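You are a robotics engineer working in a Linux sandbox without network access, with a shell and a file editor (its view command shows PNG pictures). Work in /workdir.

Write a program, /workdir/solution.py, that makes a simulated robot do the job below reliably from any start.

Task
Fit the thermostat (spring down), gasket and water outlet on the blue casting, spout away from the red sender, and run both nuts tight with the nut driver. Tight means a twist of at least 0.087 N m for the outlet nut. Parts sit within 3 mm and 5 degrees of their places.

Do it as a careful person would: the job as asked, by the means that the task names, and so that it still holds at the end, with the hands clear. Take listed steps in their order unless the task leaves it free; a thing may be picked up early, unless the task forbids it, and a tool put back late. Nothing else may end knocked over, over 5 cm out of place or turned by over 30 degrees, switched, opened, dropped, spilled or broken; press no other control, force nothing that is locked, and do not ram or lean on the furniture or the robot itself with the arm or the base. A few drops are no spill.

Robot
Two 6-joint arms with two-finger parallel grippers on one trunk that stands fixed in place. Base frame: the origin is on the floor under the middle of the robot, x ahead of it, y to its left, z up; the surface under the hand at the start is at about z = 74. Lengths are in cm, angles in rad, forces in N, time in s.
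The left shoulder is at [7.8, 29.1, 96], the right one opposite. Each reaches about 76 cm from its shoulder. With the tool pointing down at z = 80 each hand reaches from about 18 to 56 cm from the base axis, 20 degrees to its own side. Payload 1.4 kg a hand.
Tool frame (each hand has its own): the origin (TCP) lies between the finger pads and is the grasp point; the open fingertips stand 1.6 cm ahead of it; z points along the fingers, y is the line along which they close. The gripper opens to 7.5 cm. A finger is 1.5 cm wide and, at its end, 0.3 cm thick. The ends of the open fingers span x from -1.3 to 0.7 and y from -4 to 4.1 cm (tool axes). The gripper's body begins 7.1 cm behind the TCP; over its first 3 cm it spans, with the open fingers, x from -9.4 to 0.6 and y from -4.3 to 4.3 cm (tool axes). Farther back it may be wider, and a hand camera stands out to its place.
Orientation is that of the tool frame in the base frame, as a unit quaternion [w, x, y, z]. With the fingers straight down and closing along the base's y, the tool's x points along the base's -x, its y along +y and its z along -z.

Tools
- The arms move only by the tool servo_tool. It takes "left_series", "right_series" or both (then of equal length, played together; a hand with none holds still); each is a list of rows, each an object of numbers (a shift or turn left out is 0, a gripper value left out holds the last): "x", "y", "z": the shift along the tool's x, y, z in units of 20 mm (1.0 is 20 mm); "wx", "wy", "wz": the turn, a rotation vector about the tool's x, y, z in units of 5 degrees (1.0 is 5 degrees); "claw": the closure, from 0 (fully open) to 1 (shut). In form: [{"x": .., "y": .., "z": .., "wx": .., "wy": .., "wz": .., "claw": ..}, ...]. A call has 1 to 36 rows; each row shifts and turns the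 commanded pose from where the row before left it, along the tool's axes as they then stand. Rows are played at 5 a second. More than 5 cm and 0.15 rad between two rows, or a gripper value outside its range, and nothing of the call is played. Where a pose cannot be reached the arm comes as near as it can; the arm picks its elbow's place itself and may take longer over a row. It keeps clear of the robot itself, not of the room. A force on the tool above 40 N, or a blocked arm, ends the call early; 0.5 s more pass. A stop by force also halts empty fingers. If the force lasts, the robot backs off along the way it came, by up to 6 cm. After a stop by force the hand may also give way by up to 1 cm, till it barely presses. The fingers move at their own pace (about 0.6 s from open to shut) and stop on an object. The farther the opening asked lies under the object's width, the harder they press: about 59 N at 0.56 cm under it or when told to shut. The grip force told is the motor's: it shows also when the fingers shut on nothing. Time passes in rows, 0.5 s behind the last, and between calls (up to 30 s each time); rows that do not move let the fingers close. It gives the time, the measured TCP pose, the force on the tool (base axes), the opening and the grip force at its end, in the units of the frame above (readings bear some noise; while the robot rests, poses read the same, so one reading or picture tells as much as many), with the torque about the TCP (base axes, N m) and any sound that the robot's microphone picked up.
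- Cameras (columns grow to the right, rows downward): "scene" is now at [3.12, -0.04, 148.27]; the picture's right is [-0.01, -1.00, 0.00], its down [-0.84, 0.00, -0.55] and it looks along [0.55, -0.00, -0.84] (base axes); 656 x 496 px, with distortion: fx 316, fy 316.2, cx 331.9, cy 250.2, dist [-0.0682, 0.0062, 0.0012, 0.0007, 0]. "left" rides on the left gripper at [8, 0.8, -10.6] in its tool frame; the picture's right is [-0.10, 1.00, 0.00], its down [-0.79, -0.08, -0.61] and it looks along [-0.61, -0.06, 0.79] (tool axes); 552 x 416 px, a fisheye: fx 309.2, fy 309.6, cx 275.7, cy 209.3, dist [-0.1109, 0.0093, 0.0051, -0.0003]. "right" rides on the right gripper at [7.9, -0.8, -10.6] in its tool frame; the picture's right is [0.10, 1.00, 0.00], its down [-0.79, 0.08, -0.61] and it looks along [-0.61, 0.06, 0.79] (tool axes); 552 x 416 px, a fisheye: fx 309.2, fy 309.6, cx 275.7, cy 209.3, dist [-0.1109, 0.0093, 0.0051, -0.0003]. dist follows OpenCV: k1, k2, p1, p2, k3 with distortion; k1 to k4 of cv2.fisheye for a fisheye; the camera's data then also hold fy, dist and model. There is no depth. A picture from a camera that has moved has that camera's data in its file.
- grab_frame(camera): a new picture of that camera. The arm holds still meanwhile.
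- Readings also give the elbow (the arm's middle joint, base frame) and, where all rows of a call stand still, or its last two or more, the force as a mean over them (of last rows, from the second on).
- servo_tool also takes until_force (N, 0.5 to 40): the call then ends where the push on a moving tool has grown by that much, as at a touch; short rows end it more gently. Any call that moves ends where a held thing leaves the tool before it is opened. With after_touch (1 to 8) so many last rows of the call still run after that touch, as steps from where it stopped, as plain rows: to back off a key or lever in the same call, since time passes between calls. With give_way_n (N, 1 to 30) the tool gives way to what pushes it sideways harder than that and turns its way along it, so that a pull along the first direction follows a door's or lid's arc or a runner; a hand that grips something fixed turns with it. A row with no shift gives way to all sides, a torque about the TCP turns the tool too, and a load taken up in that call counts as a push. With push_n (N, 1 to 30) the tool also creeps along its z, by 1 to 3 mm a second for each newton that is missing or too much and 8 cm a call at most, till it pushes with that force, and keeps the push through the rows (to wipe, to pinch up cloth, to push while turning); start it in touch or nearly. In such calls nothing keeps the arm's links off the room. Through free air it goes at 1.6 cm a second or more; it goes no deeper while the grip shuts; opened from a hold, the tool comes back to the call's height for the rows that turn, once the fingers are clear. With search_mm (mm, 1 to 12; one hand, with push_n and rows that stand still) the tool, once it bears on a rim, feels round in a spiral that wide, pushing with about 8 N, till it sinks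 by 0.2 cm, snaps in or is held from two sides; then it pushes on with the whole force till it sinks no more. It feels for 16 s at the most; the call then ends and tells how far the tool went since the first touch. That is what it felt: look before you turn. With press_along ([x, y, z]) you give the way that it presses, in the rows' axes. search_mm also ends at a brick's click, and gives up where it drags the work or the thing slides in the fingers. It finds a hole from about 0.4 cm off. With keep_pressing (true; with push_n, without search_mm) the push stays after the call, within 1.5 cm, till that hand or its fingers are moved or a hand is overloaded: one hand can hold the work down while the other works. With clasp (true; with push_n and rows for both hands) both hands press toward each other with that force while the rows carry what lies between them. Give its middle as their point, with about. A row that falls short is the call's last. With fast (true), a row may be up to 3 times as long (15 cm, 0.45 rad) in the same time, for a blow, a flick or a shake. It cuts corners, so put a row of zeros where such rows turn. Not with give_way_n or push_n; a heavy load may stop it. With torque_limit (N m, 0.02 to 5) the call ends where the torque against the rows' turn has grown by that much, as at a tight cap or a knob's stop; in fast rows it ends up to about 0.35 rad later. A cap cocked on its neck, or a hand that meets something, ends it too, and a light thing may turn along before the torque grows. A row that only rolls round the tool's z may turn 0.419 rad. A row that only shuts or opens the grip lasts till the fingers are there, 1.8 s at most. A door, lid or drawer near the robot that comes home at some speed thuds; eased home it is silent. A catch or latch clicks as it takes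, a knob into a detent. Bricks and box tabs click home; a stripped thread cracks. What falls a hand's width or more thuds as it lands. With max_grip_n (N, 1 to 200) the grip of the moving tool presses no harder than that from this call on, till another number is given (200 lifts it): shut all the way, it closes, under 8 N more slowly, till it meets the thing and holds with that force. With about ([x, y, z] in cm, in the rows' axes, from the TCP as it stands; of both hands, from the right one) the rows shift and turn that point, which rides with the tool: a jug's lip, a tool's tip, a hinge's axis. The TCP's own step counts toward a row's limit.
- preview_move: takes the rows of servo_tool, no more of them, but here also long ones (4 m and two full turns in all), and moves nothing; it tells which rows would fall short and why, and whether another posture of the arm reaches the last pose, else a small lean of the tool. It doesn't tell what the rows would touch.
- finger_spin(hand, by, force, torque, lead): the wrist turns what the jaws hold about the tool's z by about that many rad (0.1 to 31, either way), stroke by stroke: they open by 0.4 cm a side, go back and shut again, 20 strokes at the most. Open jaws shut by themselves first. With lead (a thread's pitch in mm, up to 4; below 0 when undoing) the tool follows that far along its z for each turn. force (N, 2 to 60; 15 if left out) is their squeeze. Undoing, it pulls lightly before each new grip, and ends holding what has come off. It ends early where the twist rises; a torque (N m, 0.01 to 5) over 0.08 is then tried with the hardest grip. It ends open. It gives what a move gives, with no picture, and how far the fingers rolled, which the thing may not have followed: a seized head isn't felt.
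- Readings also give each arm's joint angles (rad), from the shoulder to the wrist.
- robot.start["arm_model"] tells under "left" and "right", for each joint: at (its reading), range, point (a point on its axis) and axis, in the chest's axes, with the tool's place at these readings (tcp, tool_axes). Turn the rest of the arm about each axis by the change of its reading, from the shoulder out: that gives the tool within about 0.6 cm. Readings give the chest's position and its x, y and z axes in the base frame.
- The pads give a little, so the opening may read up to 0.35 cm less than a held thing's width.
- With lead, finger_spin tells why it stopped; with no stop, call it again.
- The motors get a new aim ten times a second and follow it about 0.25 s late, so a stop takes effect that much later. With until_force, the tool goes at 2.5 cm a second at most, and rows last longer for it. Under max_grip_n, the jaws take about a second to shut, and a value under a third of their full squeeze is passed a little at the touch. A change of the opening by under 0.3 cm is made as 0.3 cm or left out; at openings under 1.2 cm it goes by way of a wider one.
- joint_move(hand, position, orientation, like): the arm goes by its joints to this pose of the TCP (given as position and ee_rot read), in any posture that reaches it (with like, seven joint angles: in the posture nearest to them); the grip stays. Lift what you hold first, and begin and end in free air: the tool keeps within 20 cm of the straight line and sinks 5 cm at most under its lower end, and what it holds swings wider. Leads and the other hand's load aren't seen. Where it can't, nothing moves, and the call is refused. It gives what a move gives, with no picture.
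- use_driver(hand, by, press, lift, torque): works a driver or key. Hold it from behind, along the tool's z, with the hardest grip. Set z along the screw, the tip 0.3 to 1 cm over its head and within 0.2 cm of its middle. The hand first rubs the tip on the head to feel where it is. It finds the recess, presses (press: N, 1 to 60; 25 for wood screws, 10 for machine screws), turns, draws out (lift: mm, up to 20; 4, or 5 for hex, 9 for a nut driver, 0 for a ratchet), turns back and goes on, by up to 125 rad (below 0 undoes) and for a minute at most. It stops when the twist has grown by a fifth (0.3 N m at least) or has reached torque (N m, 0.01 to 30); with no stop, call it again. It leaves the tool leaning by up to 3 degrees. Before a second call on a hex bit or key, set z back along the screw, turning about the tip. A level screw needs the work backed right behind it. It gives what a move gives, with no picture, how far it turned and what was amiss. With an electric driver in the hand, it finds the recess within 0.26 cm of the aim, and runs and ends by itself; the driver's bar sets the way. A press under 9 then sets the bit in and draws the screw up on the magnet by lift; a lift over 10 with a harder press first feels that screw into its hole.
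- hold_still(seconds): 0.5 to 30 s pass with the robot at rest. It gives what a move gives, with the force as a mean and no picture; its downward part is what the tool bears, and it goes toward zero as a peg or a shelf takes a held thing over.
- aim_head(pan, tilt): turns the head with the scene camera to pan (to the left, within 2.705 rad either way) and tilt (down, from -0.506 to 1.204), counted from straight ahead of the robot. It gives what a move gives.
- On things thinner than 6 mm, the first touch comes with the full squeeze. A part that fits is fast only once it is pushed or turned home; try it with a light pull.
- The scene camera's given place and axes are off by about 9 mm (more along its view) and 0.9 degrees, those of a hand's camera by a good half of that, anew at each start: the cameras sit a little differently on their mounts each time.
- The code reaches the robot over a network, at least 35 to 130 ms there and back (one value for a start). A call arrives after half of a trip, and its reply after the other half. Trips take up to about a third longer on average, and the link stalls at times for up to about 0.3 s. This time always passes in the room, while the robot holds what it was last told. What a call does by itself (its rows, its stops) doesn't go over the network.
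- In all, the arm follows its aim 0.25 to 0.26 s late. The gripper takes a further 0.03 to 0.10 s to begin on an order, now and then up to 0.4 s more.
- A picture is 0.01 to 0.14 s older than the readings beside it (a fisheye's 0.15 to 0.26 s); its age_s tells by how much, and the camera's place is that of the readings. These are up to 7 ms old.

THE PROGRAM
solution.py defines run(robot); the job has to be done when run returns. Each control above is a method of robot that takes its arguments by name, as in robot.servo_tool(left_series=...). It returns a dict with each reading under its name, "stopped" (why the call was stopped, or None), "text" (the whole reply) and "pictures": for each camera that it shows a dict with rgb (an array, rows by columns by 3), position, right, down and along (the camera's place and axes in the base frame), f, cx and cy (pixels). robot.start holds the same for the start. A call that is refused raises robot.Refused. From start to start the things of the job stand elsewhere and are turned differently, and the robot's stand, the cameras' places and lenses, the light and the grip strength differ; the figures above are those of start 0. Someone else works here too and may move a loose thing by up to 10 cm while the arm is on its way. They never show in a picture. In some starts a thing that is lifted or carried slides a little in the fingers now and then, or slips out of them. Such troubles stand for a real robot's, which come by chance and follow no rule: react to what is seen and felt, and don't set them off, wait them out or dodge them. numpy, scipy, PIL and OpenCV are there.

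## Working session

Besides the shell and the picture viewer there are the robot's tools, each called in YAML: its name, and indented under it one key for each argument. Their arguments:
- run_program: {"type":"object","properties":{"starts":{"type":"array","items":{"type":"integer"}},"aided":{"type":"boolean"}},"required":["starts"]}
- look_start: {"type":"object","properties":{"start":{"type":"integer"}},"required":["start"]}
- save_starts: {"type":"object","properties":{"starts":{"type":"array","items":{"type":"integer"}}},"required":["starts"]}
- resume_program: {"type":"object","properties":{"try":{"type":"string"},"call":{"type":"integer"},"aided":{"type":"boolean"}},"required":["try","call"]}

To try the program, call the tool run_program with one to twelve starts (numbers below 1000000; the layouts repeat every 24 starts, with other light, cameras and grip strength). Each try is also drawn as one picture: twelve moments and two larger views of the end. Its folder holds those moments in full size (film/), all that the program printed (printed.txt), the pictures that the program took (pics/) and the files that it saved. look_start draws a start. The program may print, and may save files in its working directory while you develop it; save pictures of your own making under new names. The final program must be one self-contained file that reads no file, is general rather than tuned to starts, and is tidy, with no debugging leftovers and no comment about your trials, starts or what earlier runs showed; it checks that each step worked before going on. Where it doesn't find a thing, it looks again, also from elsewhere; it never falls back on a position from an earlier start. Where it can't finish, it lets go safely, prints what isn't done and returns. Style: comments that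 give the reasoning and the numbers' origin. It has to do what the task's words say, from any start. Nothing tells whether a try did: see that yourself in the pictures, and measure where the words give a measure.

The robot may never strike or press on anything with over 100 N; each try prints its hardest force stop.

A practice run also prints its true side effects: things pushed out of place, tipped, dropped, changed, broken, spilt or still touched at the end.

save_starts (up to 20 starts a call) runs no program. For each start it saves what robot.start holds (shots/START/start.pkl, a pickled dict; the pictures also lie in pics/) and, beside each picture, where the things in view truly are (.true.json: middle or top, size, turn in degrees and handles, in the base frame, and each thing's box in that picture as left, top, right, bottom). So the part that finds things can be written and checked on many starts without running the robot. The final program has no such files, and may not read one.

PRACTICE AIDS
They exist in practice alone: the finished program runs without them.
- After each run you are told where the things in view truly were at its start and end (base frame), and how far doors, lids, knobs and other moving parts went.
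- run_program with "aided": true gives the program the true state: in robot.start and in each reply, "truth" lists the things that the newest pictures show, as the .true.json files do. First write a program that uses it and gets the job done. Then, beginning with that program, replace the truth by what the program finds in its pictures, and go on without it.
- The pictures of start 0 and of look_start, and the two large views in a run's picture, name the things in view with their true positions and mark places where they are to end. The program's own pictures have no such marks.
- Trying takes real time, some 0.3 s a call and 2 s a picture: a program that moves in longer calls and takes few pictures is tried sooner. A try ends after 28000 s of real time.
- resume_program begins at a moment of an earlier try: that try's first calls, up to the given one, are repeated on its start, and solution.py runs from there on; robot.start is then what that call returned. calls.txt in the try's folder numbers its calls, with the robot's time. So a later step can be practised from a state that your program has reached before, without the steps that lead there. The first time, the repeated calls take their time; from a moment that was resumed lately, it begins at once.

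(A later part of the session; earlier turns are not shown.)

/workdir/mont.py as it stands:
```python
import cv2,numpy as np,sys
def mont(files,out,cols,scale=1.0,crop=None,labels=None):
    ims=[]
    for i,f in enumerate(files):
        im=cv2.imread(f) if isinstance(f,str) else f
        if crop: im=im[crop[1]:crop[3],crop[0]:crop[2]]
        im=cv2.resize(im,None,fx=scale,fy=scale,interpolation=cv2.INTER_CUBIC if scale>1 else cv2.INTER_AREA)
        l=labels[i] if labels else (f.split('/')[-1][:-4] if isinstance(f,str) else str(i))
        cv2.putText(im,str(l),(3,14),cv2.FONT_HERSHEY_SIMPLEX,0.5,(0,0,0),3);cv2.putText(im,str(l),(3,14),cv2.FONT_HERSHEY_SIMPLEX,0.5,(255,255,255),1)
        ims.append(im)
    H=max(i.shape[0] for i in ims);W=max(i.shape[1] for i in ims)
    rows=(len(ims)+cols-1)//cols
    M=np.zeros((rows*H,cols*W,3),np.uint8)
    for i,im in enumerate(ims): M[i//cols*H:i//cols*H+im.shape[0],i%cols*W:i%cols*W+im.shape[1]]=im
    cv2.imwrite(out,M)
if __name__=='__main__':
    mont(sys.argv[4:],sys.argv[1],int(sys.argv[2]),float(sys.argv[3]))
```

View /workdir/v/a.png

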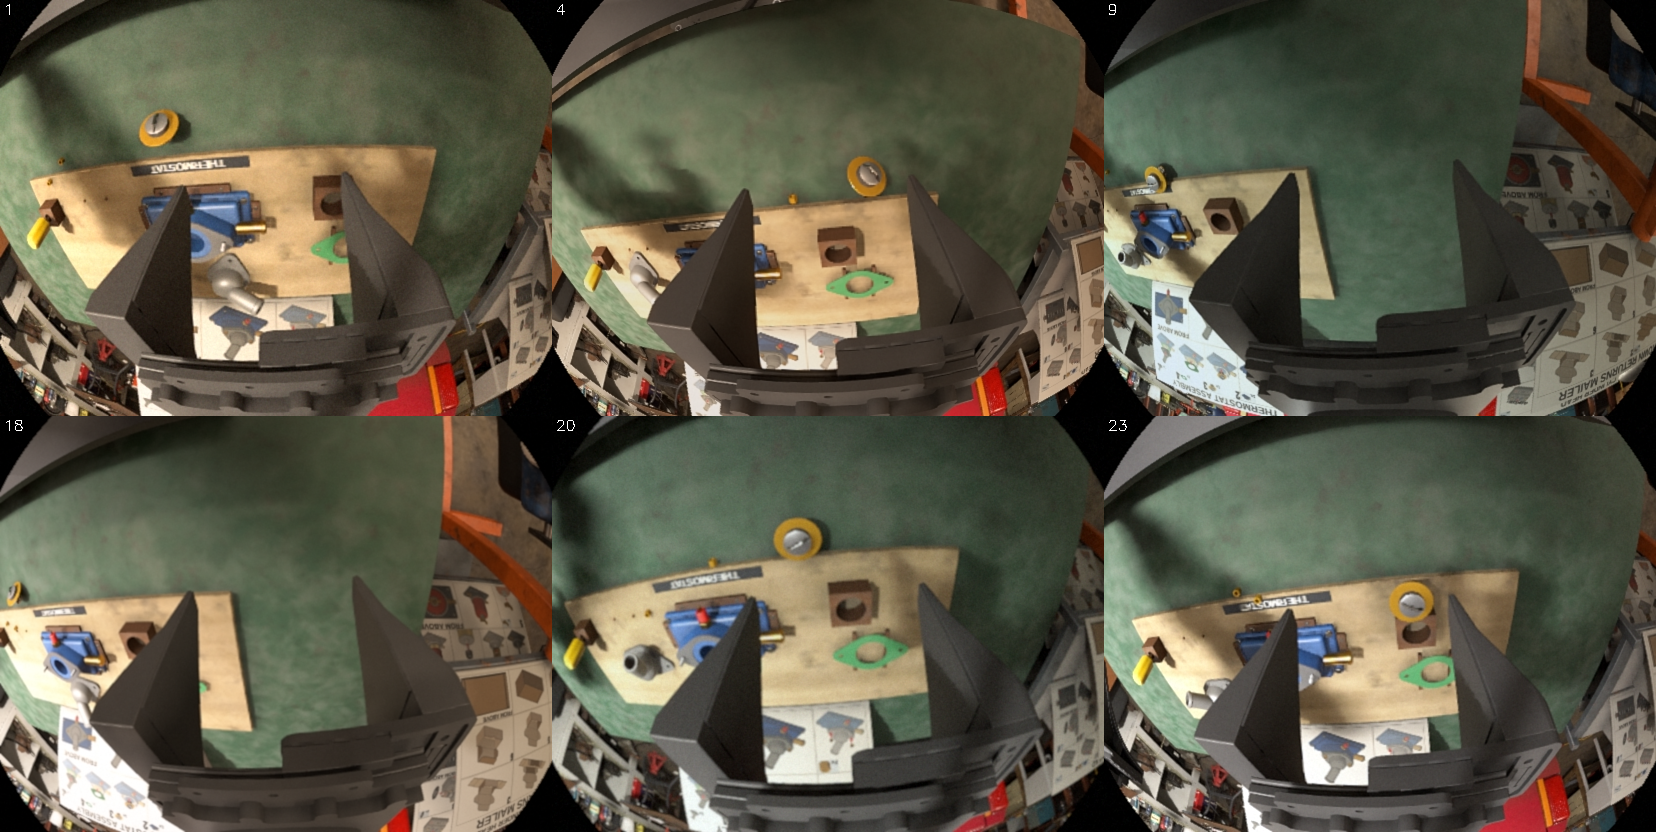

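View /workdir/v/b.png

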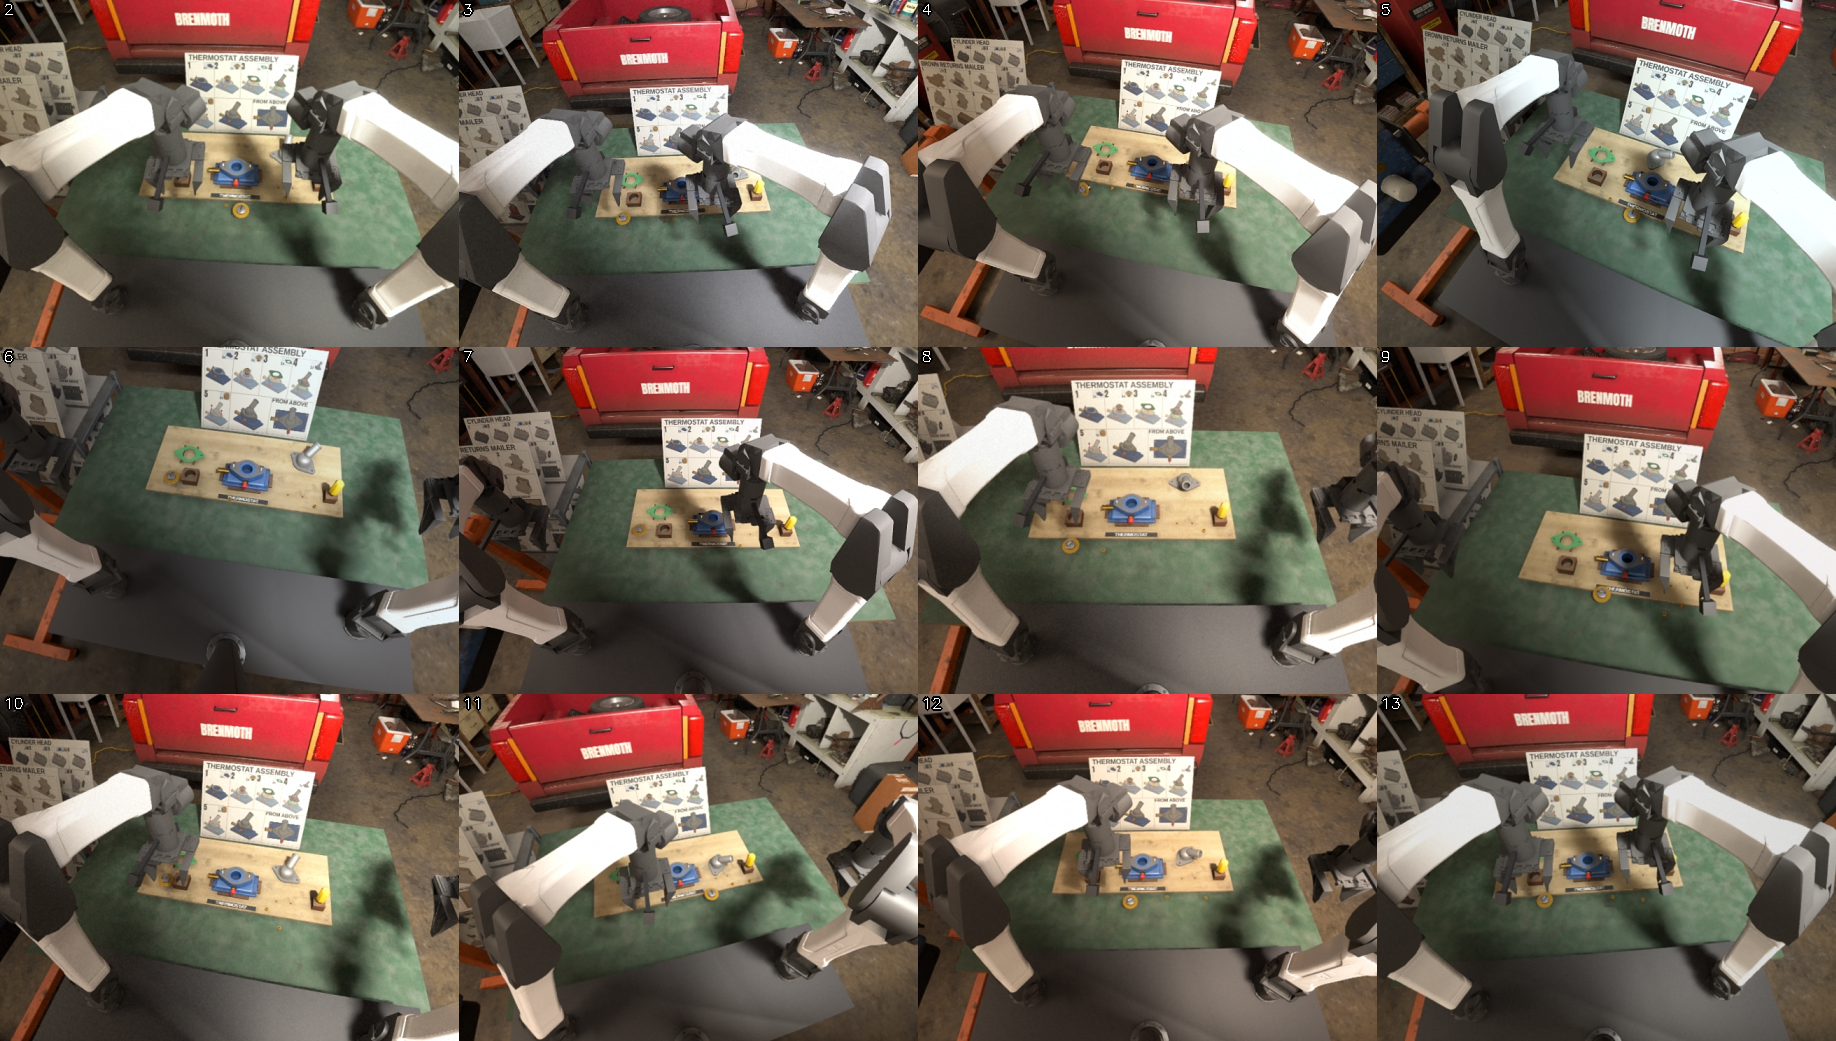

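```bash
cd /workdir; cat > kin.py <<'E'
import numpy as np,pickle
from scipy.spatial.transform import Rotation as Rot
def rv(v): return Rot.from_rotvec(v).as_matrix()
class Arm:
    def __init__(s,m,chest=(0,0,96)):
        idx=[0,1,3,4,5,6]
        s.at=np.array(m['at'])[idx]; s.rng=np.array(m['range'])[idx]
        s.pt=np.array(m['point'])[idx]+chest; s.ax=np.array(m['axis'])[idx]; s.ax/=np.linalg.norm(s.ax,axis=1)[:,None]
        s.tcp=np.array(m['tcp'])+chest; s.R0=Rot.from_matrix(np.array(m['tool_axes']).T).as_matrix()
    def fk(s,q,jac=False):
        R=np.eye(3);t=np.zeros(3);A=[];P=[]
        for i in range(6):
            A.append(R@s.ax[i]);P.append(R@s.pt[i]+t)
            r=rv(s.ax[i]*(q[i]-s.at[i])); t=R@(s.pt[i]-r@s.pt[i])+t; R=R@r
        p=R@s.tcp+t; Rt=R@s.R0
        if jac:
            A=np.array(A);P=np.array(P)
            return p,Rt,np.vstack([np.cross(A,p-P).T,A.T])
        return p,Rt
    def ik(s,p,R,q0=None,it=60):
        q=np.array(s.at if q0 is None else q0,float)
        for k in range(it):
            pp,RR,J=s.fk(q,True)
            e=np.r_[p-pp,20*Rot.from_matrix(R@RR.T).as_rotvec()]
            if np.linalg.norm(e)<1e-3: break
            J[3:]*=20
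            dq=np.linalg.solve(J.T@J+0.5*np.eye(6),J.T@e)
            dq*=min(1,0.4/np.abs(dq).max())
            q=np.clip(q+dq,s.rng[:,0],s.rng[:,1]); q[2]=max(q[2],0.25)
        return q,np.linalg.norm(e)
DOWN=np.diag([-1.,1,-1])
if __name__=='__main__':
    np.set_printoptions(precision=3,suppress=True,linewidth=150)
    d=pickle.load(open('shots/0/start.pkl','rb'))
    for h,sg in(('left',1),('right',-1)):
        a=Arm(d['arm_model'][h])
        print(h)
        p,R,J=a.fk(np.array([0,0,1.5708,1.5708,1.5708,0]),True); print(p,R)
        for z in (76,82,87,90,95):
            row=[]
            for roll in (-110,-90,-60,-30,0,30,60,90,110):
                best=0
                for r in np.arange(40,62,0.5):
                    q,e=a.ik(np.array([6+r,sg*30,z]),rv([0,0,np.radians(roll)])@DOWN)
                    if e<0.1: best=r
                    else: break
                row.append(best)
            print(z,row)
E
python3 kin.py
```

```text
left
[ 28.101  30.003 104.368] [[-1. -0.  0.]
 [-0.  1.  0.]
 [-0.  0. -1.]]
76 [np.float64(54.5), np.float64(53.0), np.float64(51.0), np.float64(49.5), np.float64(49.0), np.float64(49.5), np.float64(51.0), np.float64(53.0), np.float64(54.5)]
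82 [np.float64(54.0), np.float64(52.0), np.float64(50.0), np.float64(48.5), np.float64(48.0), np.float64(48.5), np.float64(50.0), np.float64(52.0), np.float64(54.0)]
87 [np.float64(52.5), np.float64(51.0), np.float64(48.5), np.float64(47.0), np.float64(46.5), np.float64(47.0), np.float64(48.5), np.float64(50.5), np.float64(52.5)]
90 [np.float64(51.0), np.float64(49.5), np.float64(47.0), np.float64(45.5), np.float64(45.0), np.float64(45.5), np.float64(47.0), np.float64(49.5), np.float64(51.0)]
95 [np.float64(47.0), np.float64(45.5), np.float64(43.5), np.float64(42.0), np.float64(41.5), np.float64(42.0), np.float64(43.5), np.float64(45.5), np.float64(47.0)]
right
[ 28.1   -30.004 104.368] [[-1. -0. -0.]
 [-0.  1.  0.]
 [ 0.  0. -1.]]
76 [np.float64(54.5), np.float64(53.0), np.float64(51.0), np.float64(49.5), np.float64(49.0), np.float64(49.5), np.float64(51.0), np.float64(53.0), np.float64(54.5)]
82 [np.float64(53.5), np.float64(52.0), np.float64(50.0), np.float64(48.5), np.float64(48.0), np.float64(48.5), np.float64(50.0), np.float64(52.0), np.float64(54.0)]
87 [np.float64(52.5), np.float64(50.5), np.float64(48.5), np.float64(47.0), np.float64(46.5), np.float64(47.0), np.float64(48.5), np.float64(51.0), np.float64(52.5)]
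90 [np.float64(51.0), np.float64(49.5), np.float64(47.0), np.float64(45.5), np.float64(45.0), np.float64(45.5), np.float64(47.0), np.float64(49.5), np.float64(51.0)]
95 [np.float64(47.0), np.float64(45.5), np.float64(43.5), np.float64(42.0), np.float64(41.5), np.float64(42.0), np.float64(43.5), np.float64(45.5), np.float64(47.0)]
```

```bash
cd /workdir; cat > solution.py <<'E'
import numpy as np, pickle, time, os
from scipy.spatial.transform import Rotation as Rot
np.set_printoptions(precision=2,suppress=True,linewidth=150)
def rv(v): return Rot.from_rotvec(v).as_matrix()
def lg(R): return Rot.from_matrix(R).as_rotvec()
DOWN=np.diag([-1.,1,-1])
def ori(az,tilt,roll=0): return rv([0,0,np.radians(az)])@rv([0,-np.radians(tilt),0])@DOWN@rv([0,0,np.radians(roll)])
def pose(r,h):
    q=r[h+'_ee_rot']; return np.array(r[h+'_position']),Rot.from_quat([q[1],q[2],q[3],q[0]]).as_matrix()
def run(robot):
    log=[]
    st={'r':robot.start}
    cmd={h:pose(robot.start,h) for h in('left','right')}
    def move(h,p,R,claw=None,step=3.0):
        p0,R0=cmd[h]; p=np.array(p,float)
        w=lg(R0.T@R); n=int(max(1,np.ceil(max(np.linalg.norm(p-p0)/step,np.linalg.norm(w)/0.12))))
        rows=[]
        for i in range(n):
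            Ri=R0@rv(w*i/n); d=Ri.T@(p-p0)/n/2; ww=np.degrees(w/n)/5
            row=dict(x=d[0],y=d[1],z=d[2],wx=ww[0],wy=ww[1],wz=ww[2])
            if claw is not None: row['claw']=claw
            rows.append({k:float(v) for k,v in row.items()})
        t=time.time()
        r=robot.servo_tool(**{h+'_series':rows}); st['r']=r
        cmd[h]=(p,R); pm,Rm=pose(r,h)
        print('move',h,p,'n',n,'err',pm-p,np.degrees(lg(Rm@R.T)),'F',r[h+'_ft_force'],r['stopped'],'t',r['time_s'],'wall %.1f'%(time.time()-t),list(r.get('pictures',{})))
        return r
    def snap(c,tag):
        t=time.time(); r=robot.grab_frame(camera=c); log.append((tag,c,r,st['r'])); print('snap',tag,'wall %.1f'%(time.time()-t)); return r
    print(os.getcwd(), os.listdir('.'))
    p,R=cmd['left']
    r=move('left',p+[0,3,0],R); print(r['text']); print(r.keys())
    for i in range(4): move('left',cmd['left'][0]+[0.1,0,0],R)
    for i in range(4): move('left',cmd['left'][0]+[0,0.1,0],R)
    for i in range(4): move('left',cmd['left'][0]+[0,0,0.1],R)
    for i in range(3): move('left',cmd['left'][0],R)
    r=robot.hold_still(seconds=2); print(r['text'])
    move('right',[30,-35,98],ori(0,0))
    r=snap('left','a'); print(r['text']); print(r.keys())
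    print(robot.preview_move(left_series=[dict(x=-15.0,z=5.0)])['text'])
    move('left',[35,0,88],ori(-40,0)); move('left',[35.2,0,81.5],ori(-40,0)); snap('left','thermo')
    move('left',[35.2,0,81],ori(-40,30)); snap('left','thermo2')
    move('left',[37.6,5,82],ori(-10,0)); move('left',[37.6,5,78],ori(-10,0)); snap('left','nut')
    move('left',[37.6,5,90],ori(-10,0));
    move('left',[48,3,87],ori(-30,10)); snap('left','cast')
    move('left',[49,3,85.5],ori(0,25)); snap('left','cast2')
    move('left',[49,3,85.5],ori(-70,25)); snap('left','cast3')
    move('left',[54,24,88],ori(0,10));move('left',[55,24,81],ori(0,10)); snap('left','gasket')
    move('left',[40,30,95],ori(0,0))
    move('right',[45,-27,92],ori(0,0)); move('right',[45,-27,88.5],ori(0,0)); snap('right','driver')
    move('right',[40,-27,88.5],ori(0,40));move('right',[40,-27,81],ori(0,40)); snap('right','driver2')
    move('right',[40,-27,92],ori(0,20));
    move('right',[58,-16.4,88],ori(10,25)); snap('right','outlet')
    move('right',[57,-20,87],ori(50,40)); snap('right','outlet2')
    move('right',[50,-2,87],ori(50,30)); snap('right','cast4')
    move('right',[35,-30,95],ori(0,0))
    pickle.dump(log,open('log.pkl','wb'))
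E
```

```text
(no output)
```

run_program:
  starts: [2]
  aided: true

```text
start 2: the program ran to its end; ended at 55 s after 53 calls; force stops 0; side effects: none; picture: runs/004_start2/film.png
truly, at the start (base frame, cm): brass wax thermostat middle [35.2, -0.1, 75.8], turned 169.0 degrees; outlet gasket middle [56.0, 24.0, 76.4], turned -90.0 degrees; water outlet middle [59.9, -16.4, 79.2], turned -99.0 degrees; outlet nut middle [37.6, 5.0, 74.4], turned 54.0 degrees; outlet nut middle [40.8, -15.0, 75.9], turned 28.0 degrees; stubby nut driver middle [46.0, -27.0, 80.4], turned -90.0 degrees; water jacket casting middle [48.7, 3.0, 79.0], turned -90.0 degrees; thermostat parts board middle [54.5, 2.0, 76.2], turned -90.0 degrees
truly, at the end (base frame, cm): brass wax thermostat middle [35.0, -0.2, 75.8], turned 168.0 degrees; outlet gasket middle [56.0, 24.0, 76.4], turned -90.0 degrees; water outlet middle [59.9, -16.4, 79.2], turned -99.0 degrees; outlet nut middle [37.6, 5.0, 74.4], turned 54.0 degrees; outlet nut middle [40.8, -15.0, 75.9], turned 28.0 degrees; stubby nut driver middle [46.0, -27.0, 80.4], turned -90.0 degrees; water jacket casting middle [48.7, 3.0, 79.0], turned -90.0 degrees; thermostat parts board middle [54.5, 2.0, 76.2], turned -90.0 degrees
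.6 []
snap thermo wall 1.3
move left [35.2  0.  81. ] n 5 err [-0.09 -0.04 -0.06] [-0.22  0.23 -0.03] F [4.6, -4.4, -2.7] None t 21.8 wall 0.9 []
snap thermo2 wall 1.5
move left [37.6  5.  82. ] n 7 err [0.05 0.13 0.04] [ 0.1  -0.12 -0.21] F [-8.2, 4.6, 0.2] None t 23.9 wall 1.0 []
move left [37.6  5.  78. ] n 2 err [0.07 0.02 0.36] [-0.02 -0.23 -0.1 ] F [-0.2, 0.6, 3.2] None t 24.8 wall 0.5 []
snap nut wall 1.0
move left [37.6  5.  90. ] n 4 err [-0.08  0.11 -0.03] [ 0.24  0.09 -0.1 ] F [-0.5, 1.2, -3.8] None t 26.2 wall 0.8 []
move left [48.  3. 87.] n 4 err [-0.04  0.03  0.13] [0.05 0.02 0.23] F [-10.5, 5.4, -1.3] None t 27.6 wall 0.8 []
snap cast wall 1.4
move left [49.   3.  85.5] n 5 err [-0.11 -0.08 -0.17] [-0.06  0.63 -0.25] F [-0.2, 0.1, -1.1] None t 29.2 wall 0.8 []
snap cast2 wall 1.0
move left [49.   3.  85.5] n 11 err [ 0.1  -0.02  0.  ] [-0.03 -0.18  0.31] F [-8.6, 4.1, -0.8] None t 32.0 wall 1.2 []
snap cast3 wall 1.1
move left [54. 24. 88.] n 11 err [ 0.18 -0.11  0.11] [-0.3  -0.1  -0.49] F [-11.5, 1.1, -2.0] None t 34.9 wall 1.4 []
move left [55. 24. 81.] n 3 err [-0.03 -0.07  0.14] [-0.3   0.13 -0.49] F [-11.5, 1.9, -0.1] None t 36.1 wall 1.2 []
snap gasket wall 1.0
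move left [40. 30. 95.] n 8 err [ 0.15  0.07 -0.24] [ 0.34 -0.11  0.11] F [2.1, 0.2, -0.7] None t 38.4 wall 1.4 []
move right [ 45. -27.  92.] n 7 err [ 0.06 -0.11 -0.13] [ 0.   -0.46  0.23] F [-8.7, -0.6, -2.0] None t 40.3 wall 1.0 []
move right [ 45.  -27.   88.5] n 2 err [-0.11 -0.14  0.14] [ 0.   -0.34  0.23] F [1.0, 0.6, 2.9] None t 41.3 wall 0.9 []
snap driver wall 1.0
move right [ 40.  -27.   88.5] n 6 err [-0.01  0.03 -0.08] [0.18 0.74 0.19] F [4.1, 0.0, -0.1] None t 43.1 wall 1.2 []
move right [ 40. -27.  81.] n 3 err [-0.02  0.06  0.08] [0.18 0.48 0.19] F [-0.1, 0.2, 3.3] None t 44.3 wall 0.7 []
snap driver2 wall 1.0
move right [ 40. -27.  92.] n 4 err [ 0.03  0.05 -0.05] [-0.29 -0.39  0.3 ] F [-4.1, -0.8, -2.8] None t 45.7 wall 0.7 []
move right [ 58.  -16.4  88. ] n 8 err [-0.01 -0.03  0.08] [ 0.03 -0.17 -0.  ] F [-11.4, -2.8, 0.1] None t 47.9 wall 1.5 []
snap outlet wall 1.0
move right [ 57. -20.  87.] n 7 err [-0.06 -0.1  -0.33] [-0.12  0.4  -0.38] F [2.7, 0.2, -1.6] None t 50.0 wall 0.9 []
snap outlet2 wall 1.1
move right [50. -2. 87.] n 7 err [ 0.04  0.03 -0.04] [ 0.68 -0.18  0.5 ] F [-7.7, -5.2, -0.7] None t 52.0 wall 0.9 []
snap cast4 wall 1.2
move right [ 35. -30.  95.] n 11 err [ 0.18 -0.16 -0.18] [0.23 0.11 0.34] F [0.9, 1.1, -1.0] None t 54.8 wall 1.2 []
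```

```bash
cd /workdir; ls runs/004_start2 runs/004_start2/pics; head -90 runs/004_start2/printed.txt | cut -c1-400; head -5 runs/004_start2/calls.txt | cut -c1-300
```

```text
runs/004_start2:
calls.txt
film
film.png
log.pkl
pics
printed.txt
solution.py

runs/004_start2/pics:
000_left.json
000_left.png
000_right.json
000_right.png
000_scene.json
000_scene.png
022_left.json
022_left.png
026_left.json
026_left.png
029_left.json
029_left.png
032_left.json
032_left.png
036_left.json
036_left.png
038_left.json
038_left.png
040_left.json
040_left.png
044_left.json
044_left.png
049_right.json
049_right.png
052_right.json
052_right.png
056_right.json
056_right.png
058_right.json
058_right.png
061_right.json
061_right.png
/workdir/runs/004_start2 ['.link', 'solution.py', 'printed.txt', 'pics']
move left [29.64 18.61 98.62] n 1 err [ 0.01 -0.07 -0.04] [0.   0.23 0.34] F [2.0, -1.3, 0.7] None t 0.8 wall 0.5 []
time_s: 0.8
left_position: [29.65, 18.54, 98.58]
left_ee_rot: [0.0, 0.0, 1.0, 0.003]
left_ft_force: [2.0, -1.3, 0.7]
left_torque: [0.01, -0.01, 0.04]
left_opening: 7.5
left_grip_force: 0.1
left_joint angles: [0.391, 0.119, 0.0, 1.677, 1.349, 1.578, 0.391]
left_elbow: [10.71, 28.0, 122.2]
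right_position: [30.03, -14.91, 98.67]
right_ee_rot: [0.003, -0.002, 1.0, -0.001]
right_ft_force: [-0.2, 1.1, -0.8]
right_torque: [0.01, -0.01, -0.01]
right_opening: 7.5
right_grip_force: 0.0
right_joint angles: [0.49, 0.185, 0.0, 1.595, 1.356, 1.574, 0.487]
right_elbow: [12.11, -26.79, 121.9]
left joints allow a turn about the tool's z of: [2.618, -1.745]
chest position: [-0.0, -0.0, 95.99]
chest axes: [[1.0, 0.0, 0.0], [0.0, 1.0, 0.0], [0.0, 0.0, 1.0]]
head pan, tilt: [0.047, 1.011]
dict_keys(['stopped', 'text', 'time_s', 'left_position', 'left_ee_rot', 'left_ft_force', 'left_torque', 'left_opening', 'left_grip_force', 'left_joint angles', 'left_elbow', 'right_position', 'right_ee_rot', 'right_ft_force', 'right_torque', 'right_opening', 'right_grip_force', 'right_joint angles', 'right_elbow', "left joints allow a turn about the tool's z of", 'chest position', 'chest axes', 'h
move left [29.74 18.61 98.62] n 1 err [-0.08 -0.03 -0.04] [0.   0.23 0.34] F [0.9, -1.0, 0.4] None t 1.6 wall 0.4 []
move left [29.84 18.61 98.62] n 1 err [-0.1   0.   -0.01] [-0.    0.11  0.23] F [-3.2, 0.9, -2.0] None t 2.3 wall 0.4 []
move left [29.94 18.61 98.62] n 1 err [-0.09 -0.06  0.  ] [-0.    0.11  0.23] F [-4.3, 1.7, -1.4] None t 3.1 wall 0.5 []
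move left [30.04 18.61 98.62] n 1 err [-0.09 -0.1   0.  ] [0.   0.11 0.11] F [-4.7, 2.2, -2.7] None t 3.8 wall 0.3 []
move left [30.04 18.71 98.62] n 1 err [-0.03 -0.09  0.  ] [-0.   -0.    0.23] F [-2.1, 0.0, -1.7] None t 4.6 wall 0.3 []
move left [30.04 18.81 98.62] n 1 err [-0.04 -0.1   0.  ] [-0.    0.11  0.23] F [2.3, -2.6, 0.7] None t 5.3 wall 0.4 []
move left [30.04 18.91 98.62] n 1 err [-0.01 -0.13 -0.05] [0.11 0.11 0.34] F [3.9, -2.4, 1.1] None t 6.1 wall 0.7 []
move left [30.04 19.01 98.62] n 1 err [-0.07 -0.03 -0.05] [0.11 0.23 0.23] F [3.8, -2.4, 1.2] None t 6.9 wall 0.3 []
move left [30.04 19.01 98.72] n 1 err [-0.   -0.03 -0.1 ] [0.11 0.11 0.23] F [-2.9, -0.6, -1.5] None t 7.6 wall 0.3 []
move left [30.04 19.01 98.82] n 1 err [ 0.02 -0.03 -0.11] [ 0.11 -0.    0.23] F [-1.0, -1.0, -3.5] None t 8.4 wall 0.3 []
move left [30.04 19.01 98.92] n 1 err [-0.02  0.02 -0.11] [ 0.11 -0.    0.23] F [-1.8, 0.0, -3.6] None t 9.2 wall 0.3 []
move left [30.04 19.01 99.02] n 1 err [ 0.03  0.01 -0.07] [-0.12 -0.11  0.23] F [-1.2, 0.5, -2.9] None t 9.9 wall 0.3 []
move left [30.04 19.01 99.02] n 1 err [ 0.03  0.01 -0.07] [-0.12 -0.11  0.23] F [-2.0, 0.3, -1.4] None t 10.7 wall 0.3 []
move left [30.04 19.01 99.02] n 1 err [ 0.03  0.01 -0.06] [-0.12 -0.11  0.23] F [-0.8, -0.2, -2.0] None t 11.5 wall 0.7 []
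move left [30.04 19.01 99.02] n 1 err [ 0.04 -0.   -0.06] [-0.12 -0.11  0.23] F [-1.5, -0.2, -1.8] None t 12.2 wall 0.4 []
time_s: 14.8
left_position: [30.08, 19.01, 98.97]
left_ee_rot: [0.004, 0.001, 1.0, 0.003]
left_ft_force: [-1.9, -0.2, -0.7]
left_mean force: [-1.41, -0.2, -1.5]
left_torque: [0.01, -0.03, 0.08]
left_opening: 7.5
left_grip_force: 0.1
left_joint angles: [0.372, 0.122, 0.0, 1.656, 1.36, 1.578, 0.372]
left_elbow: [10.89, 28.11, 122.2]
right_position: [30.03, -14.92, 98.67]
right_ee_rot: [0.003, -0.002, 1.0, -0.001]
right_ft_force: [0.8, 0.1, 0.2]
right_mean force: [0.1, 0.29, 0.03]
right_torque: [0.0, -0.01, 0.02]
right_opening: 7.5
right_grip_force: 0.1
right_joint angles: [0.49, 0.185, 0.0, 1.595, 1.356, 1.574, 0.487]
right_elbow: [12.11, -26.79, 121.9]
chest position: [-0.0, -0.0, 95.99]
chest axes: [[1.0, 0.0, 0.0], [0.0, 1.0, 0.0], [0.0, 0.0, 1.0]]
head pan, tilt: [0.047, 1.011]
move right [ 30. -35.  98.] n 7 err [-0.24 -0.09 -0.04] [-0.34  0.   -0.23] F [-2.8, 0.6, -1.1] None t 16.8 wall 1.4 []
snap a wall 1.5
taken
dict_keys(['stopped', 'text', 'taken', 'truth', 'pictures'])
left hand would fall short: row 1 (row 1: joint 4 at its end (1 is at the shoulder); short by 12.2 cm and 0.0 rad; no clear posture reaches the last pose from here; it does with the tool turned by [0.0, -0.524, 0.0] rad about the base axes)
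move left [35.  0. 88.] n 8 err [ 0.17 -0.02 -0.01] [-0.23 -0.28  0.48] F [-7.4, 7.1, -1.4] None t 19.0 wall 1.2 []
move left [35.2  0.  81.5] n 3 err [ 0.08 -0.12  0.16] [-0.04 -0.11  0.38] F [-2.7, 1.8, 2.0] None t 20.2 wall 0.6 []
snap thermo wall 1.3
move left [35.2  0.  81. ] n 5 err [-0.09 -0.04 -0.06] [-0.22  0.23 -0.03] F [4.6, -4.4, -2.7] None t 21.8 wall 0.9 []
snap thermo2 wall 1.5
move left [37.6  5.  82. ] n 7 err [0.05 0.13 0.04] [ 0.1  -0.12 -0.21] F [-8.2, 4.6, 0.2] None t 23.9 wall 1.0 []
move left [37.6  5.  78. ] n 2 err [0.07 0.02 0.36] [-0.02 -0.23 -0.1 ] F [-0.2, 0.6, 3.2] None t 24.8 wall 0.5 []
snap nut wall 1.0
move left [37.6  5.  90. ] n 4 err [-0.08  0.11 -0.03] [ 0.24  0.09 -0.1 ] F [-0.5, 1.2, -3.8] None t 26.2 wall 0.8 []
move left [48.  3. 87.] n 4 err [-0.04  0.03  0.13] [0.05 0.02 0.23] F [-10.5, 5.4, -1.3] None t 27.6 wall 0.8 []
snap cast wall 1.4
move left [49.   3.  85.5] n 5 err [-0.11 -0.08 -0.17] [-0.06  0.63 -0.25] F [-0.2, 0.1, -1.1] None t 29.2 wall 0.8 []
snap cast2 wall 1.0
move left [49.   3.  85.5] n 11 err [ 0.1  -0.02  0.  ] [-0.03 -0.18  0.31] F [-8.6, 4.1, -0.8] None t 32.0 wall 1.2 []
snap cast3 wall 1.1
move left [54. 24. 88.] n 11 err [ 0.18 -0.11  0.11] [-0.3  -0.1  -0.49] F [-11.5, 1.1, -2.0] None t 34.9 wall 1.4 []
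move left [55. 24. 81.] n 3 err [-0.03 -0.07  0.14] [-0.3   0.13 -0.49] F [-11.5, 1.9, -0.1] None t 36.1 wall 1.2 []
snap gasket wall 1.0
move left [40. 30. 95.] n 8 err [ 0.15  0.07 -0.24] [ 0.34 -0.11  0.11] F [2.1, 0.2, -0.7] None t 38.4 wall 1.4 []
move right [ 45. -27.  92.] n 7 err [ 0.06 -0.11 -0.13] [ 0.   -0.46  0.23] F [-8.7, -0.6, -2.0] None t 40.3 wall 1.0 []
move right [ 45.  -27.   88.5] n 2 err [-0.11 -0.14  0.14] [ 0.   -0.34  0.23] F [1.0, 0.6, 2.9] None t 41.3 wall 0.9 []
snap driver wall 1.0
move right [ 40.  -27.   88.5] n 6 err [-0.01  0.03 -0.08] [0.18 0.74 0.19] F [4.1, 0.0, -0.1] None t 43.1 wall 1.2 []
move right [ 40. -27.  81.] n 3 err [-0.02  0.06  0.08] [0.18 0.48 0.19] F [-0.1, 0.2, 3.3] None t 44.3 wall 0.7 []
1 0.8 s servo_tool
2 1.6 s servo_tool
3 2.3 s servo_tool
4 3.1 s servo_tool
5 3.8 s servo_tool
```

```bash
cd /workdir; python3 -c "
from mont import *
import glob
f=sorted(glob.glob('runs/004_start2/pics/0[2-9]*.png'))[1:]
mont(f[:6],'v/a.png',3,1.15)
mont(f[6:],'v/b.png',3,1.15)
"
```

```text
(no output)
```

View /workdir/v/a.png

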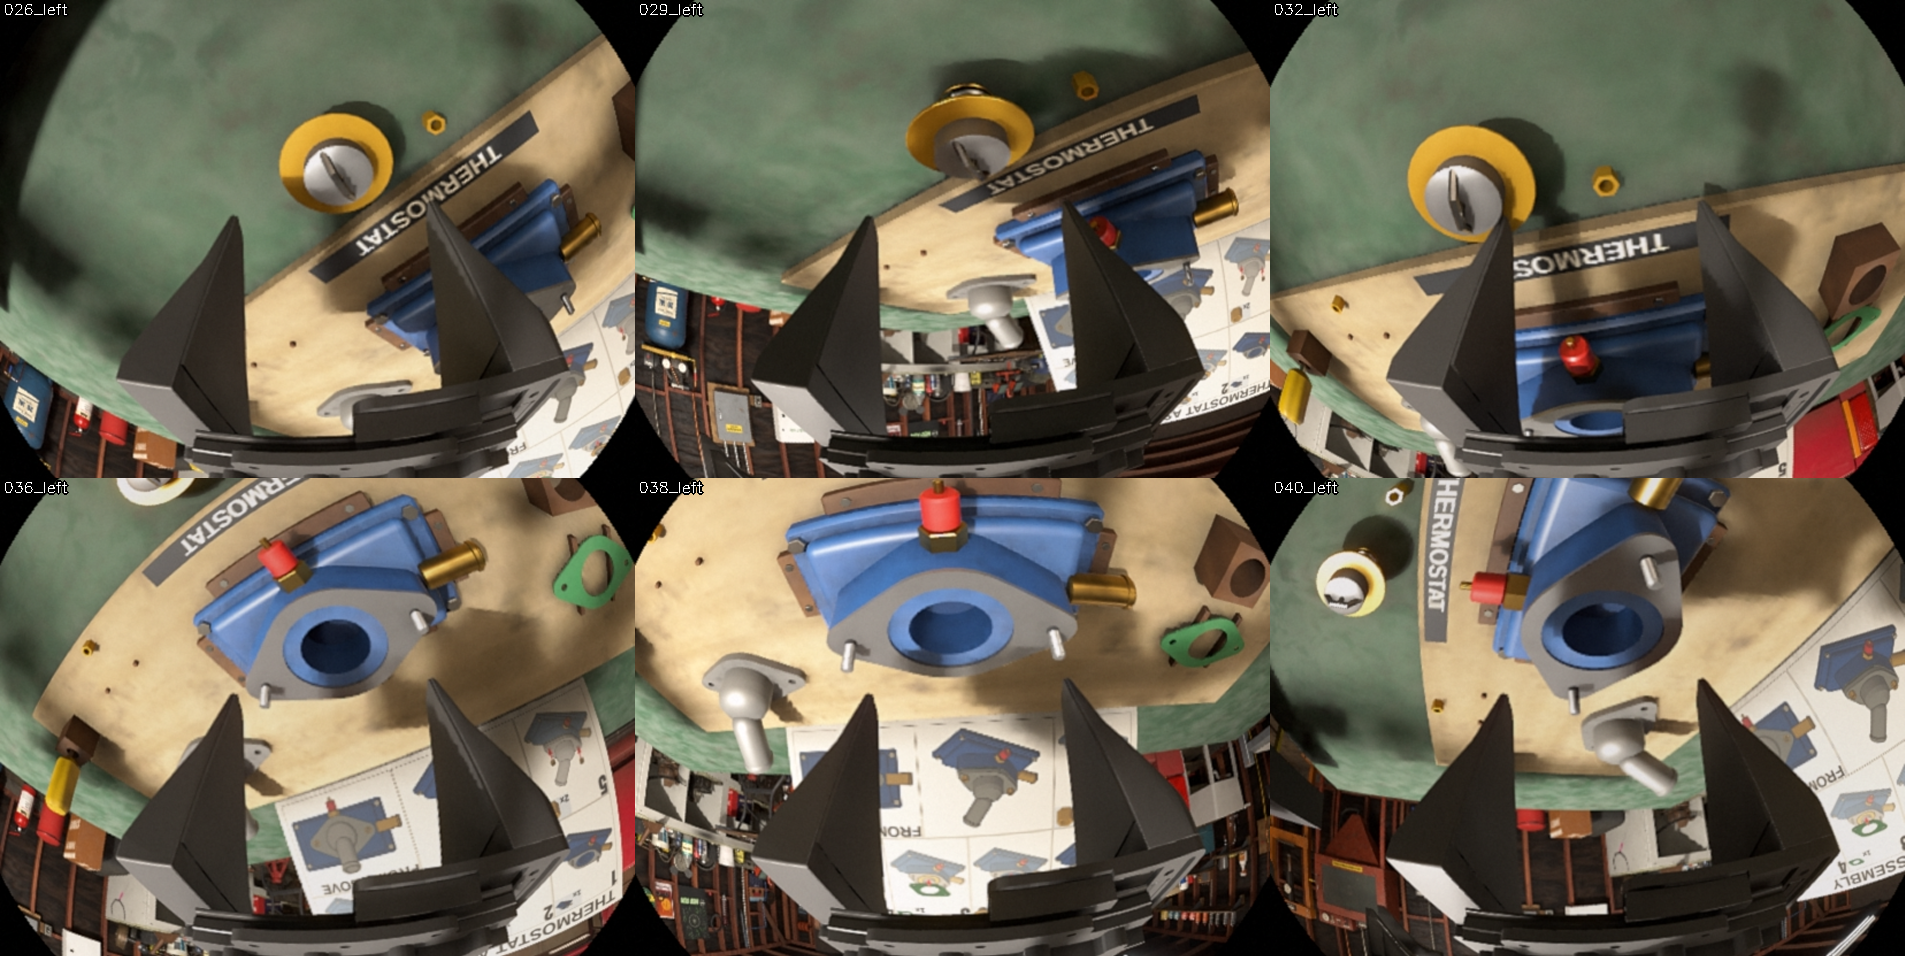

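View /workdir/v/b.png

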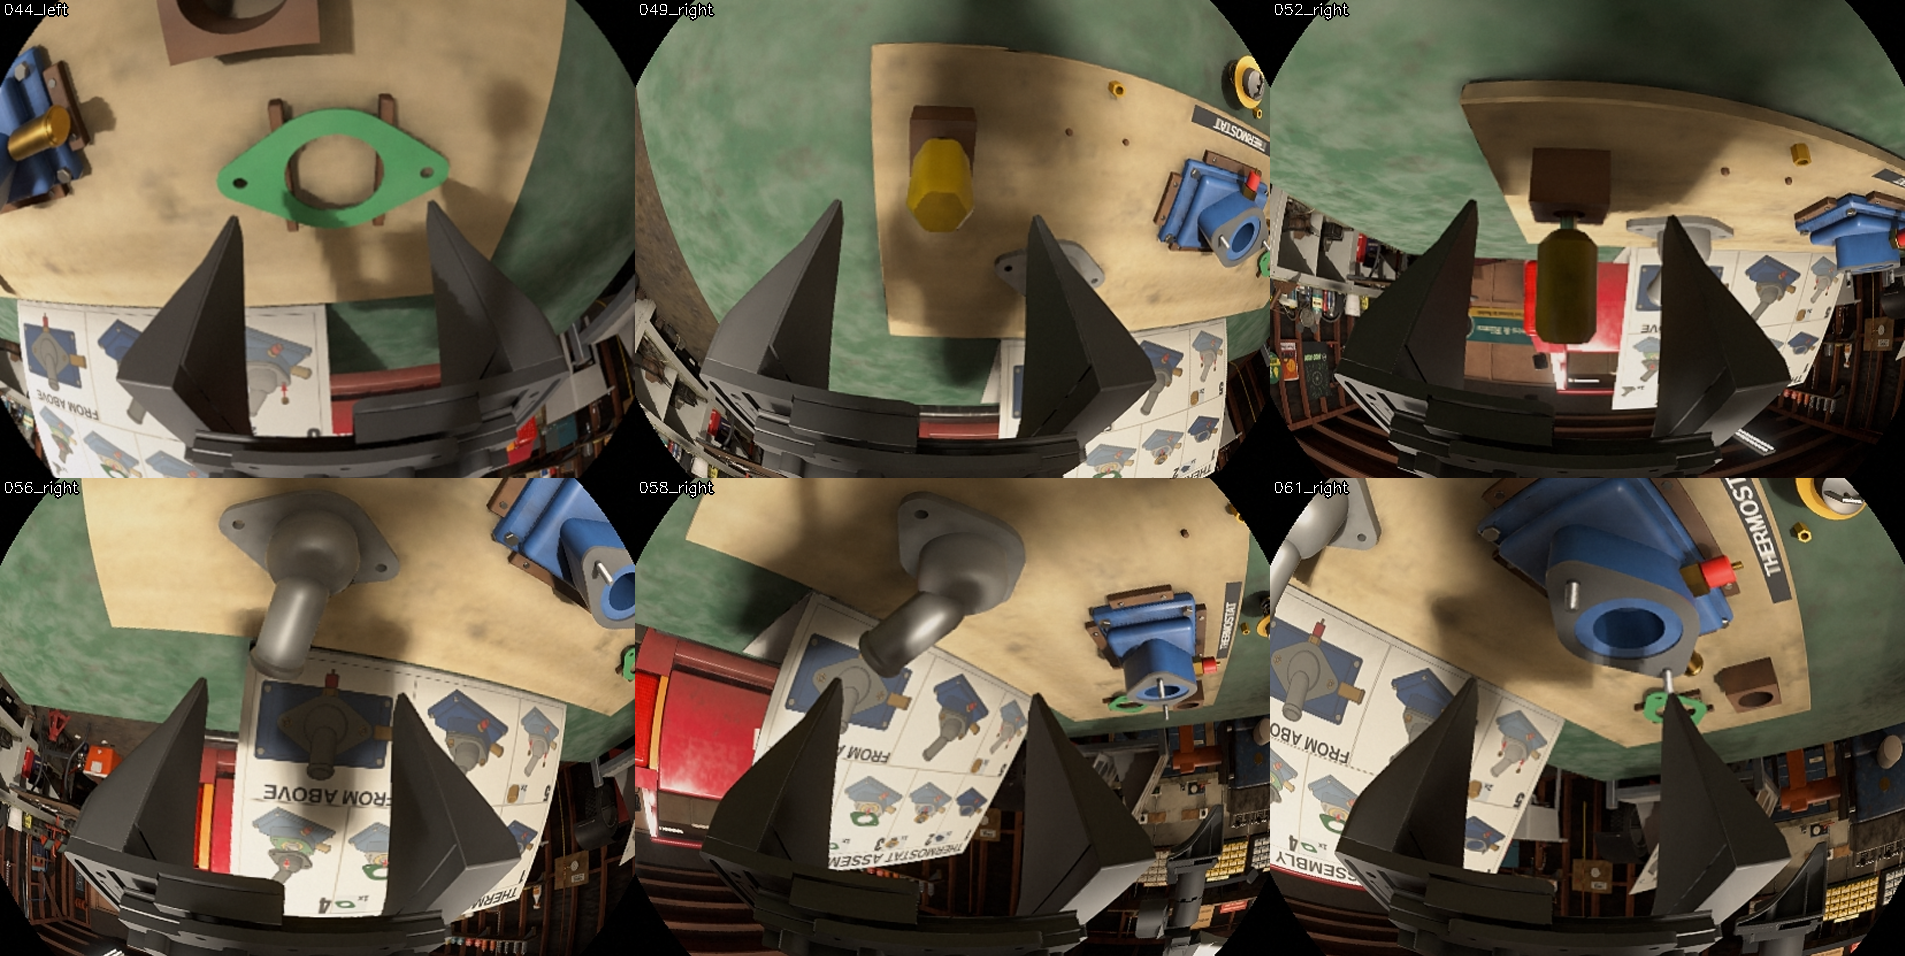

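```bash
cd /workdir; cat > cam.py <<'E'
import numpy as np,cv2,pickle
from scipy.spatial.transform import Rotation as Rot
np.set_printoptions(precision=3,suppress=True,linewidth=160)
def rv(v): return cv2.Rodrigues(np.asarray(v,float))[0]
def lg(R): return Rot.from_matrix(R).as_rotvec()
class Cam:
    def __init__(s,pic):
        s.rgb=pic['rgb']; s.p=np.array(pic['position'],float)
        s.R=Rot.from_matrix(np.c_[pic['right'],pic['down'],pic['along']]).as_matrix()
        s.f=np.array([pic['f'],pic['fy']]); s.c=np.array([pic['cx'],pic['cy']]); s.k=np.array(pic['dist']); s.fish=pic['model']=='fisheye'
    def lens(s,X):
        k=s.k
        if s.fish:
            r=np.hypot(X[...,0],X[...,1])+1e-12; t=np.arctan2(r,X[...,2]); t2=t*t
            d=t*(1+t2*(k[0]+t2*(k[1]+t2*(k[2]+t2*k[3]))))
            return X[...,:2]*(d/r)[...,None]*s.f+s.c
        x=X[...,0]/X[...,2];y=X[...,1]/X[...,2];r2=x*x+y*y;g=1+r2*(k[0]+r2*(k[1]+r2*k[4]))
        return np.stack([x*g+2*k[2]*x*y+k[3]*(r2+2*x*x),y*g+k[2]*(r2+2*y*y)+2*k[3]*x*y],-1)*s.f+s.c
    def proj(s,P): return s.lens((np.asarray(P,float)-s.p)@s.R)
    def unlens(s,uv):
        uv=np.asarray(uv,float).reshape(-1,2);k=s.k;m=(uv-s.c)/s.f
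        if s.fish:
            d=np.linalg.norm(m,axis=1)+1e-12;t=d.copy()
            for _ in range(12):
                t2=t*t;t=d/(1+t2*(k[0]+t2*(k[1]+t2*(k[2]+t2*k[3]))))
            return np.c_[m*(np.sin(t)/d)[:,None],np.cos(t)]
        K=np.array([[s.f[0],0,s.c[0]],[0,s.f[1],s.c[1]],[0,0,1]])
        m=cv2.undistortPoints(uv[:,None],K,k)[:,0];X=np.c_[m,np.ones(len(m))];return X/np.linalg.norm(X,axis=1)[:,None]
    def ray(s,uv): return s.unlens(uv)@s.R.T
    def onz(s,uv,z):
        d=s.ray(uv);return s.p+d*((z-s.p[2])/d[:,2])[:,None]
    def ortho(s,cx,cy,z,hx,hy,ppc):
        xs=cx+hx-(np.arange(int(2*hx*ppc))+.5)/ppc; ys=cy+hy-(np.arange(int(2*hy*ppc))+.5)/ppc
        P=np.stack(np.broadcast_arrays(xs[:,None],ys[None],z),-1);uv=s.proj(P).astype(np.float32)
        return cv2.remap(s.rgb,uv[...,0],uv[...,1],cv2.INTER_CUBIC)
def gridcrop(rgb,x0,y0,x1,y1,sc,step=10):
    im=cv2.resize(rgb[y0:y1,x0:x1,::-1].copy(),None,fx=sc,fy=sc,interpolation=cv2.INTER_CUBIC)
    for x in range((x0//step+1)*step,x1,step):
        X=int((x-x0+.5)*sc);cv2.line(im,(X,0),(X,6),(255,255,255),1)
        if x%(2*step)==0: cv2.putText(im,str(x),(X-12,18),0,0.4,(255,255,255),1)
    for y in range((y0//step+1)*step,y1,step):
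        Y=int((y-y0+.5)*sc);cv2.line(im,(0,Y),(6,Y),(255,255,255),1)
        if y%(2*step)==0: cv2.putText(im,str(y),(8,Y+4),0,0.4,(255,255,255),1)
    return im
E
cat > t1.py <<'E'
from cam import *
from mont import mont
L=pickle.load(open('runs/004_start2/log.pkl','rb'))
C={t:Cam(r['pictures'][c]) for t,c,r,_ in L}
print(L[1][2]['truth'], L[1][2]['taken'])
def og(c,cx,cy,z,hx,hy,ppc):
    im=c.ortho(cx,cy,z,hx,hy,ppc)[...,::-1].copy()
    for x in range(-int(hx),int(hx)+1):
        for y in range(-int(hy),int(hy)+1):
            cv2.circle(im,(int((hy-y)*ppc),int((hx-x)*ppc)),2 if x or y else 4,(255,255,255) if x%5 or y%5 else (0,0,255),-1)
    return im
mont([og(C['gasket'],56,24,76.4,6,8,45),og(C['cast'],49.5,2,80.8,6,8,45),og(C['cast3'],49.5,2,80.8,6,8,45),og(C['outlet'],59,-16.4,76.2,6,8,45)],'v/a.png',2)
E
python3 t1.py
```

```text
[{'name': 'brass wax thermostat', 'centre': [35.2, -0.1, 75.8], 'size': [5.4, 5.4, 3.7], 'yaw': 169.0, 'tilt': 0, 'foot_top_z': [74.0, 77.7]}, {'name': 'outlet gasket', 'centre': [56.0, 24.0, 76.4], 'size': [11.6, 7.4, 0.2], 'yaw': -90.0, 'tilt': 0, 'foot_top_z': [76.3, 76.4]}, {'name': 'water outlet', 'centre': [59.9, -16.4, 79.2], 'size': [11.6, 10.1, 7.5], 'yaw': -99.0, 'tilt': 0, 'foot_top_z': [75.5, 83.0]}, {'name': 'outlet nut', 'centre': [37.6, 5.0, 74.4], 'size': [1.0, 1.2, 0.9], 'yaw': 54.0, 'tilt': 0, 'foot_top_z': [74.0, 74.9]}, {'name': 'outlet nut', 'centre': [40.8, -15.0, 75.9], 'size': [1.0, 1.2, 0.9], 'yaw': 28.0, 'tilt': 0, 'foot_top_z': [75.5, 76.4]}, {'name': 'water jacket casting', 'centre': [48.7, 3.0, 79.0], 'size': [18.0, 10.7, 7.1], 'yaw': -90.0, 'tilt': 0, 'foot_top_z': [75.5, 82.6]}, {'name': 'thermostat parts board', 'centre': [54.5, 2.0, 76.2], 'size': [68.0, 30.0, 4.5], 'yaw': -90.0, 'tilt': 0, 'foot_top_z':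 [74.0, 78.5]}, {'name': 'stubby nut driver', 'centre': [46.0, -27.0, 80.4], 'size': [2.8, 3.2, 9.8], 'yaw': -90.0, 'tilt': 0, 'foot_top_z': [75.5, 85.3]}] 
```

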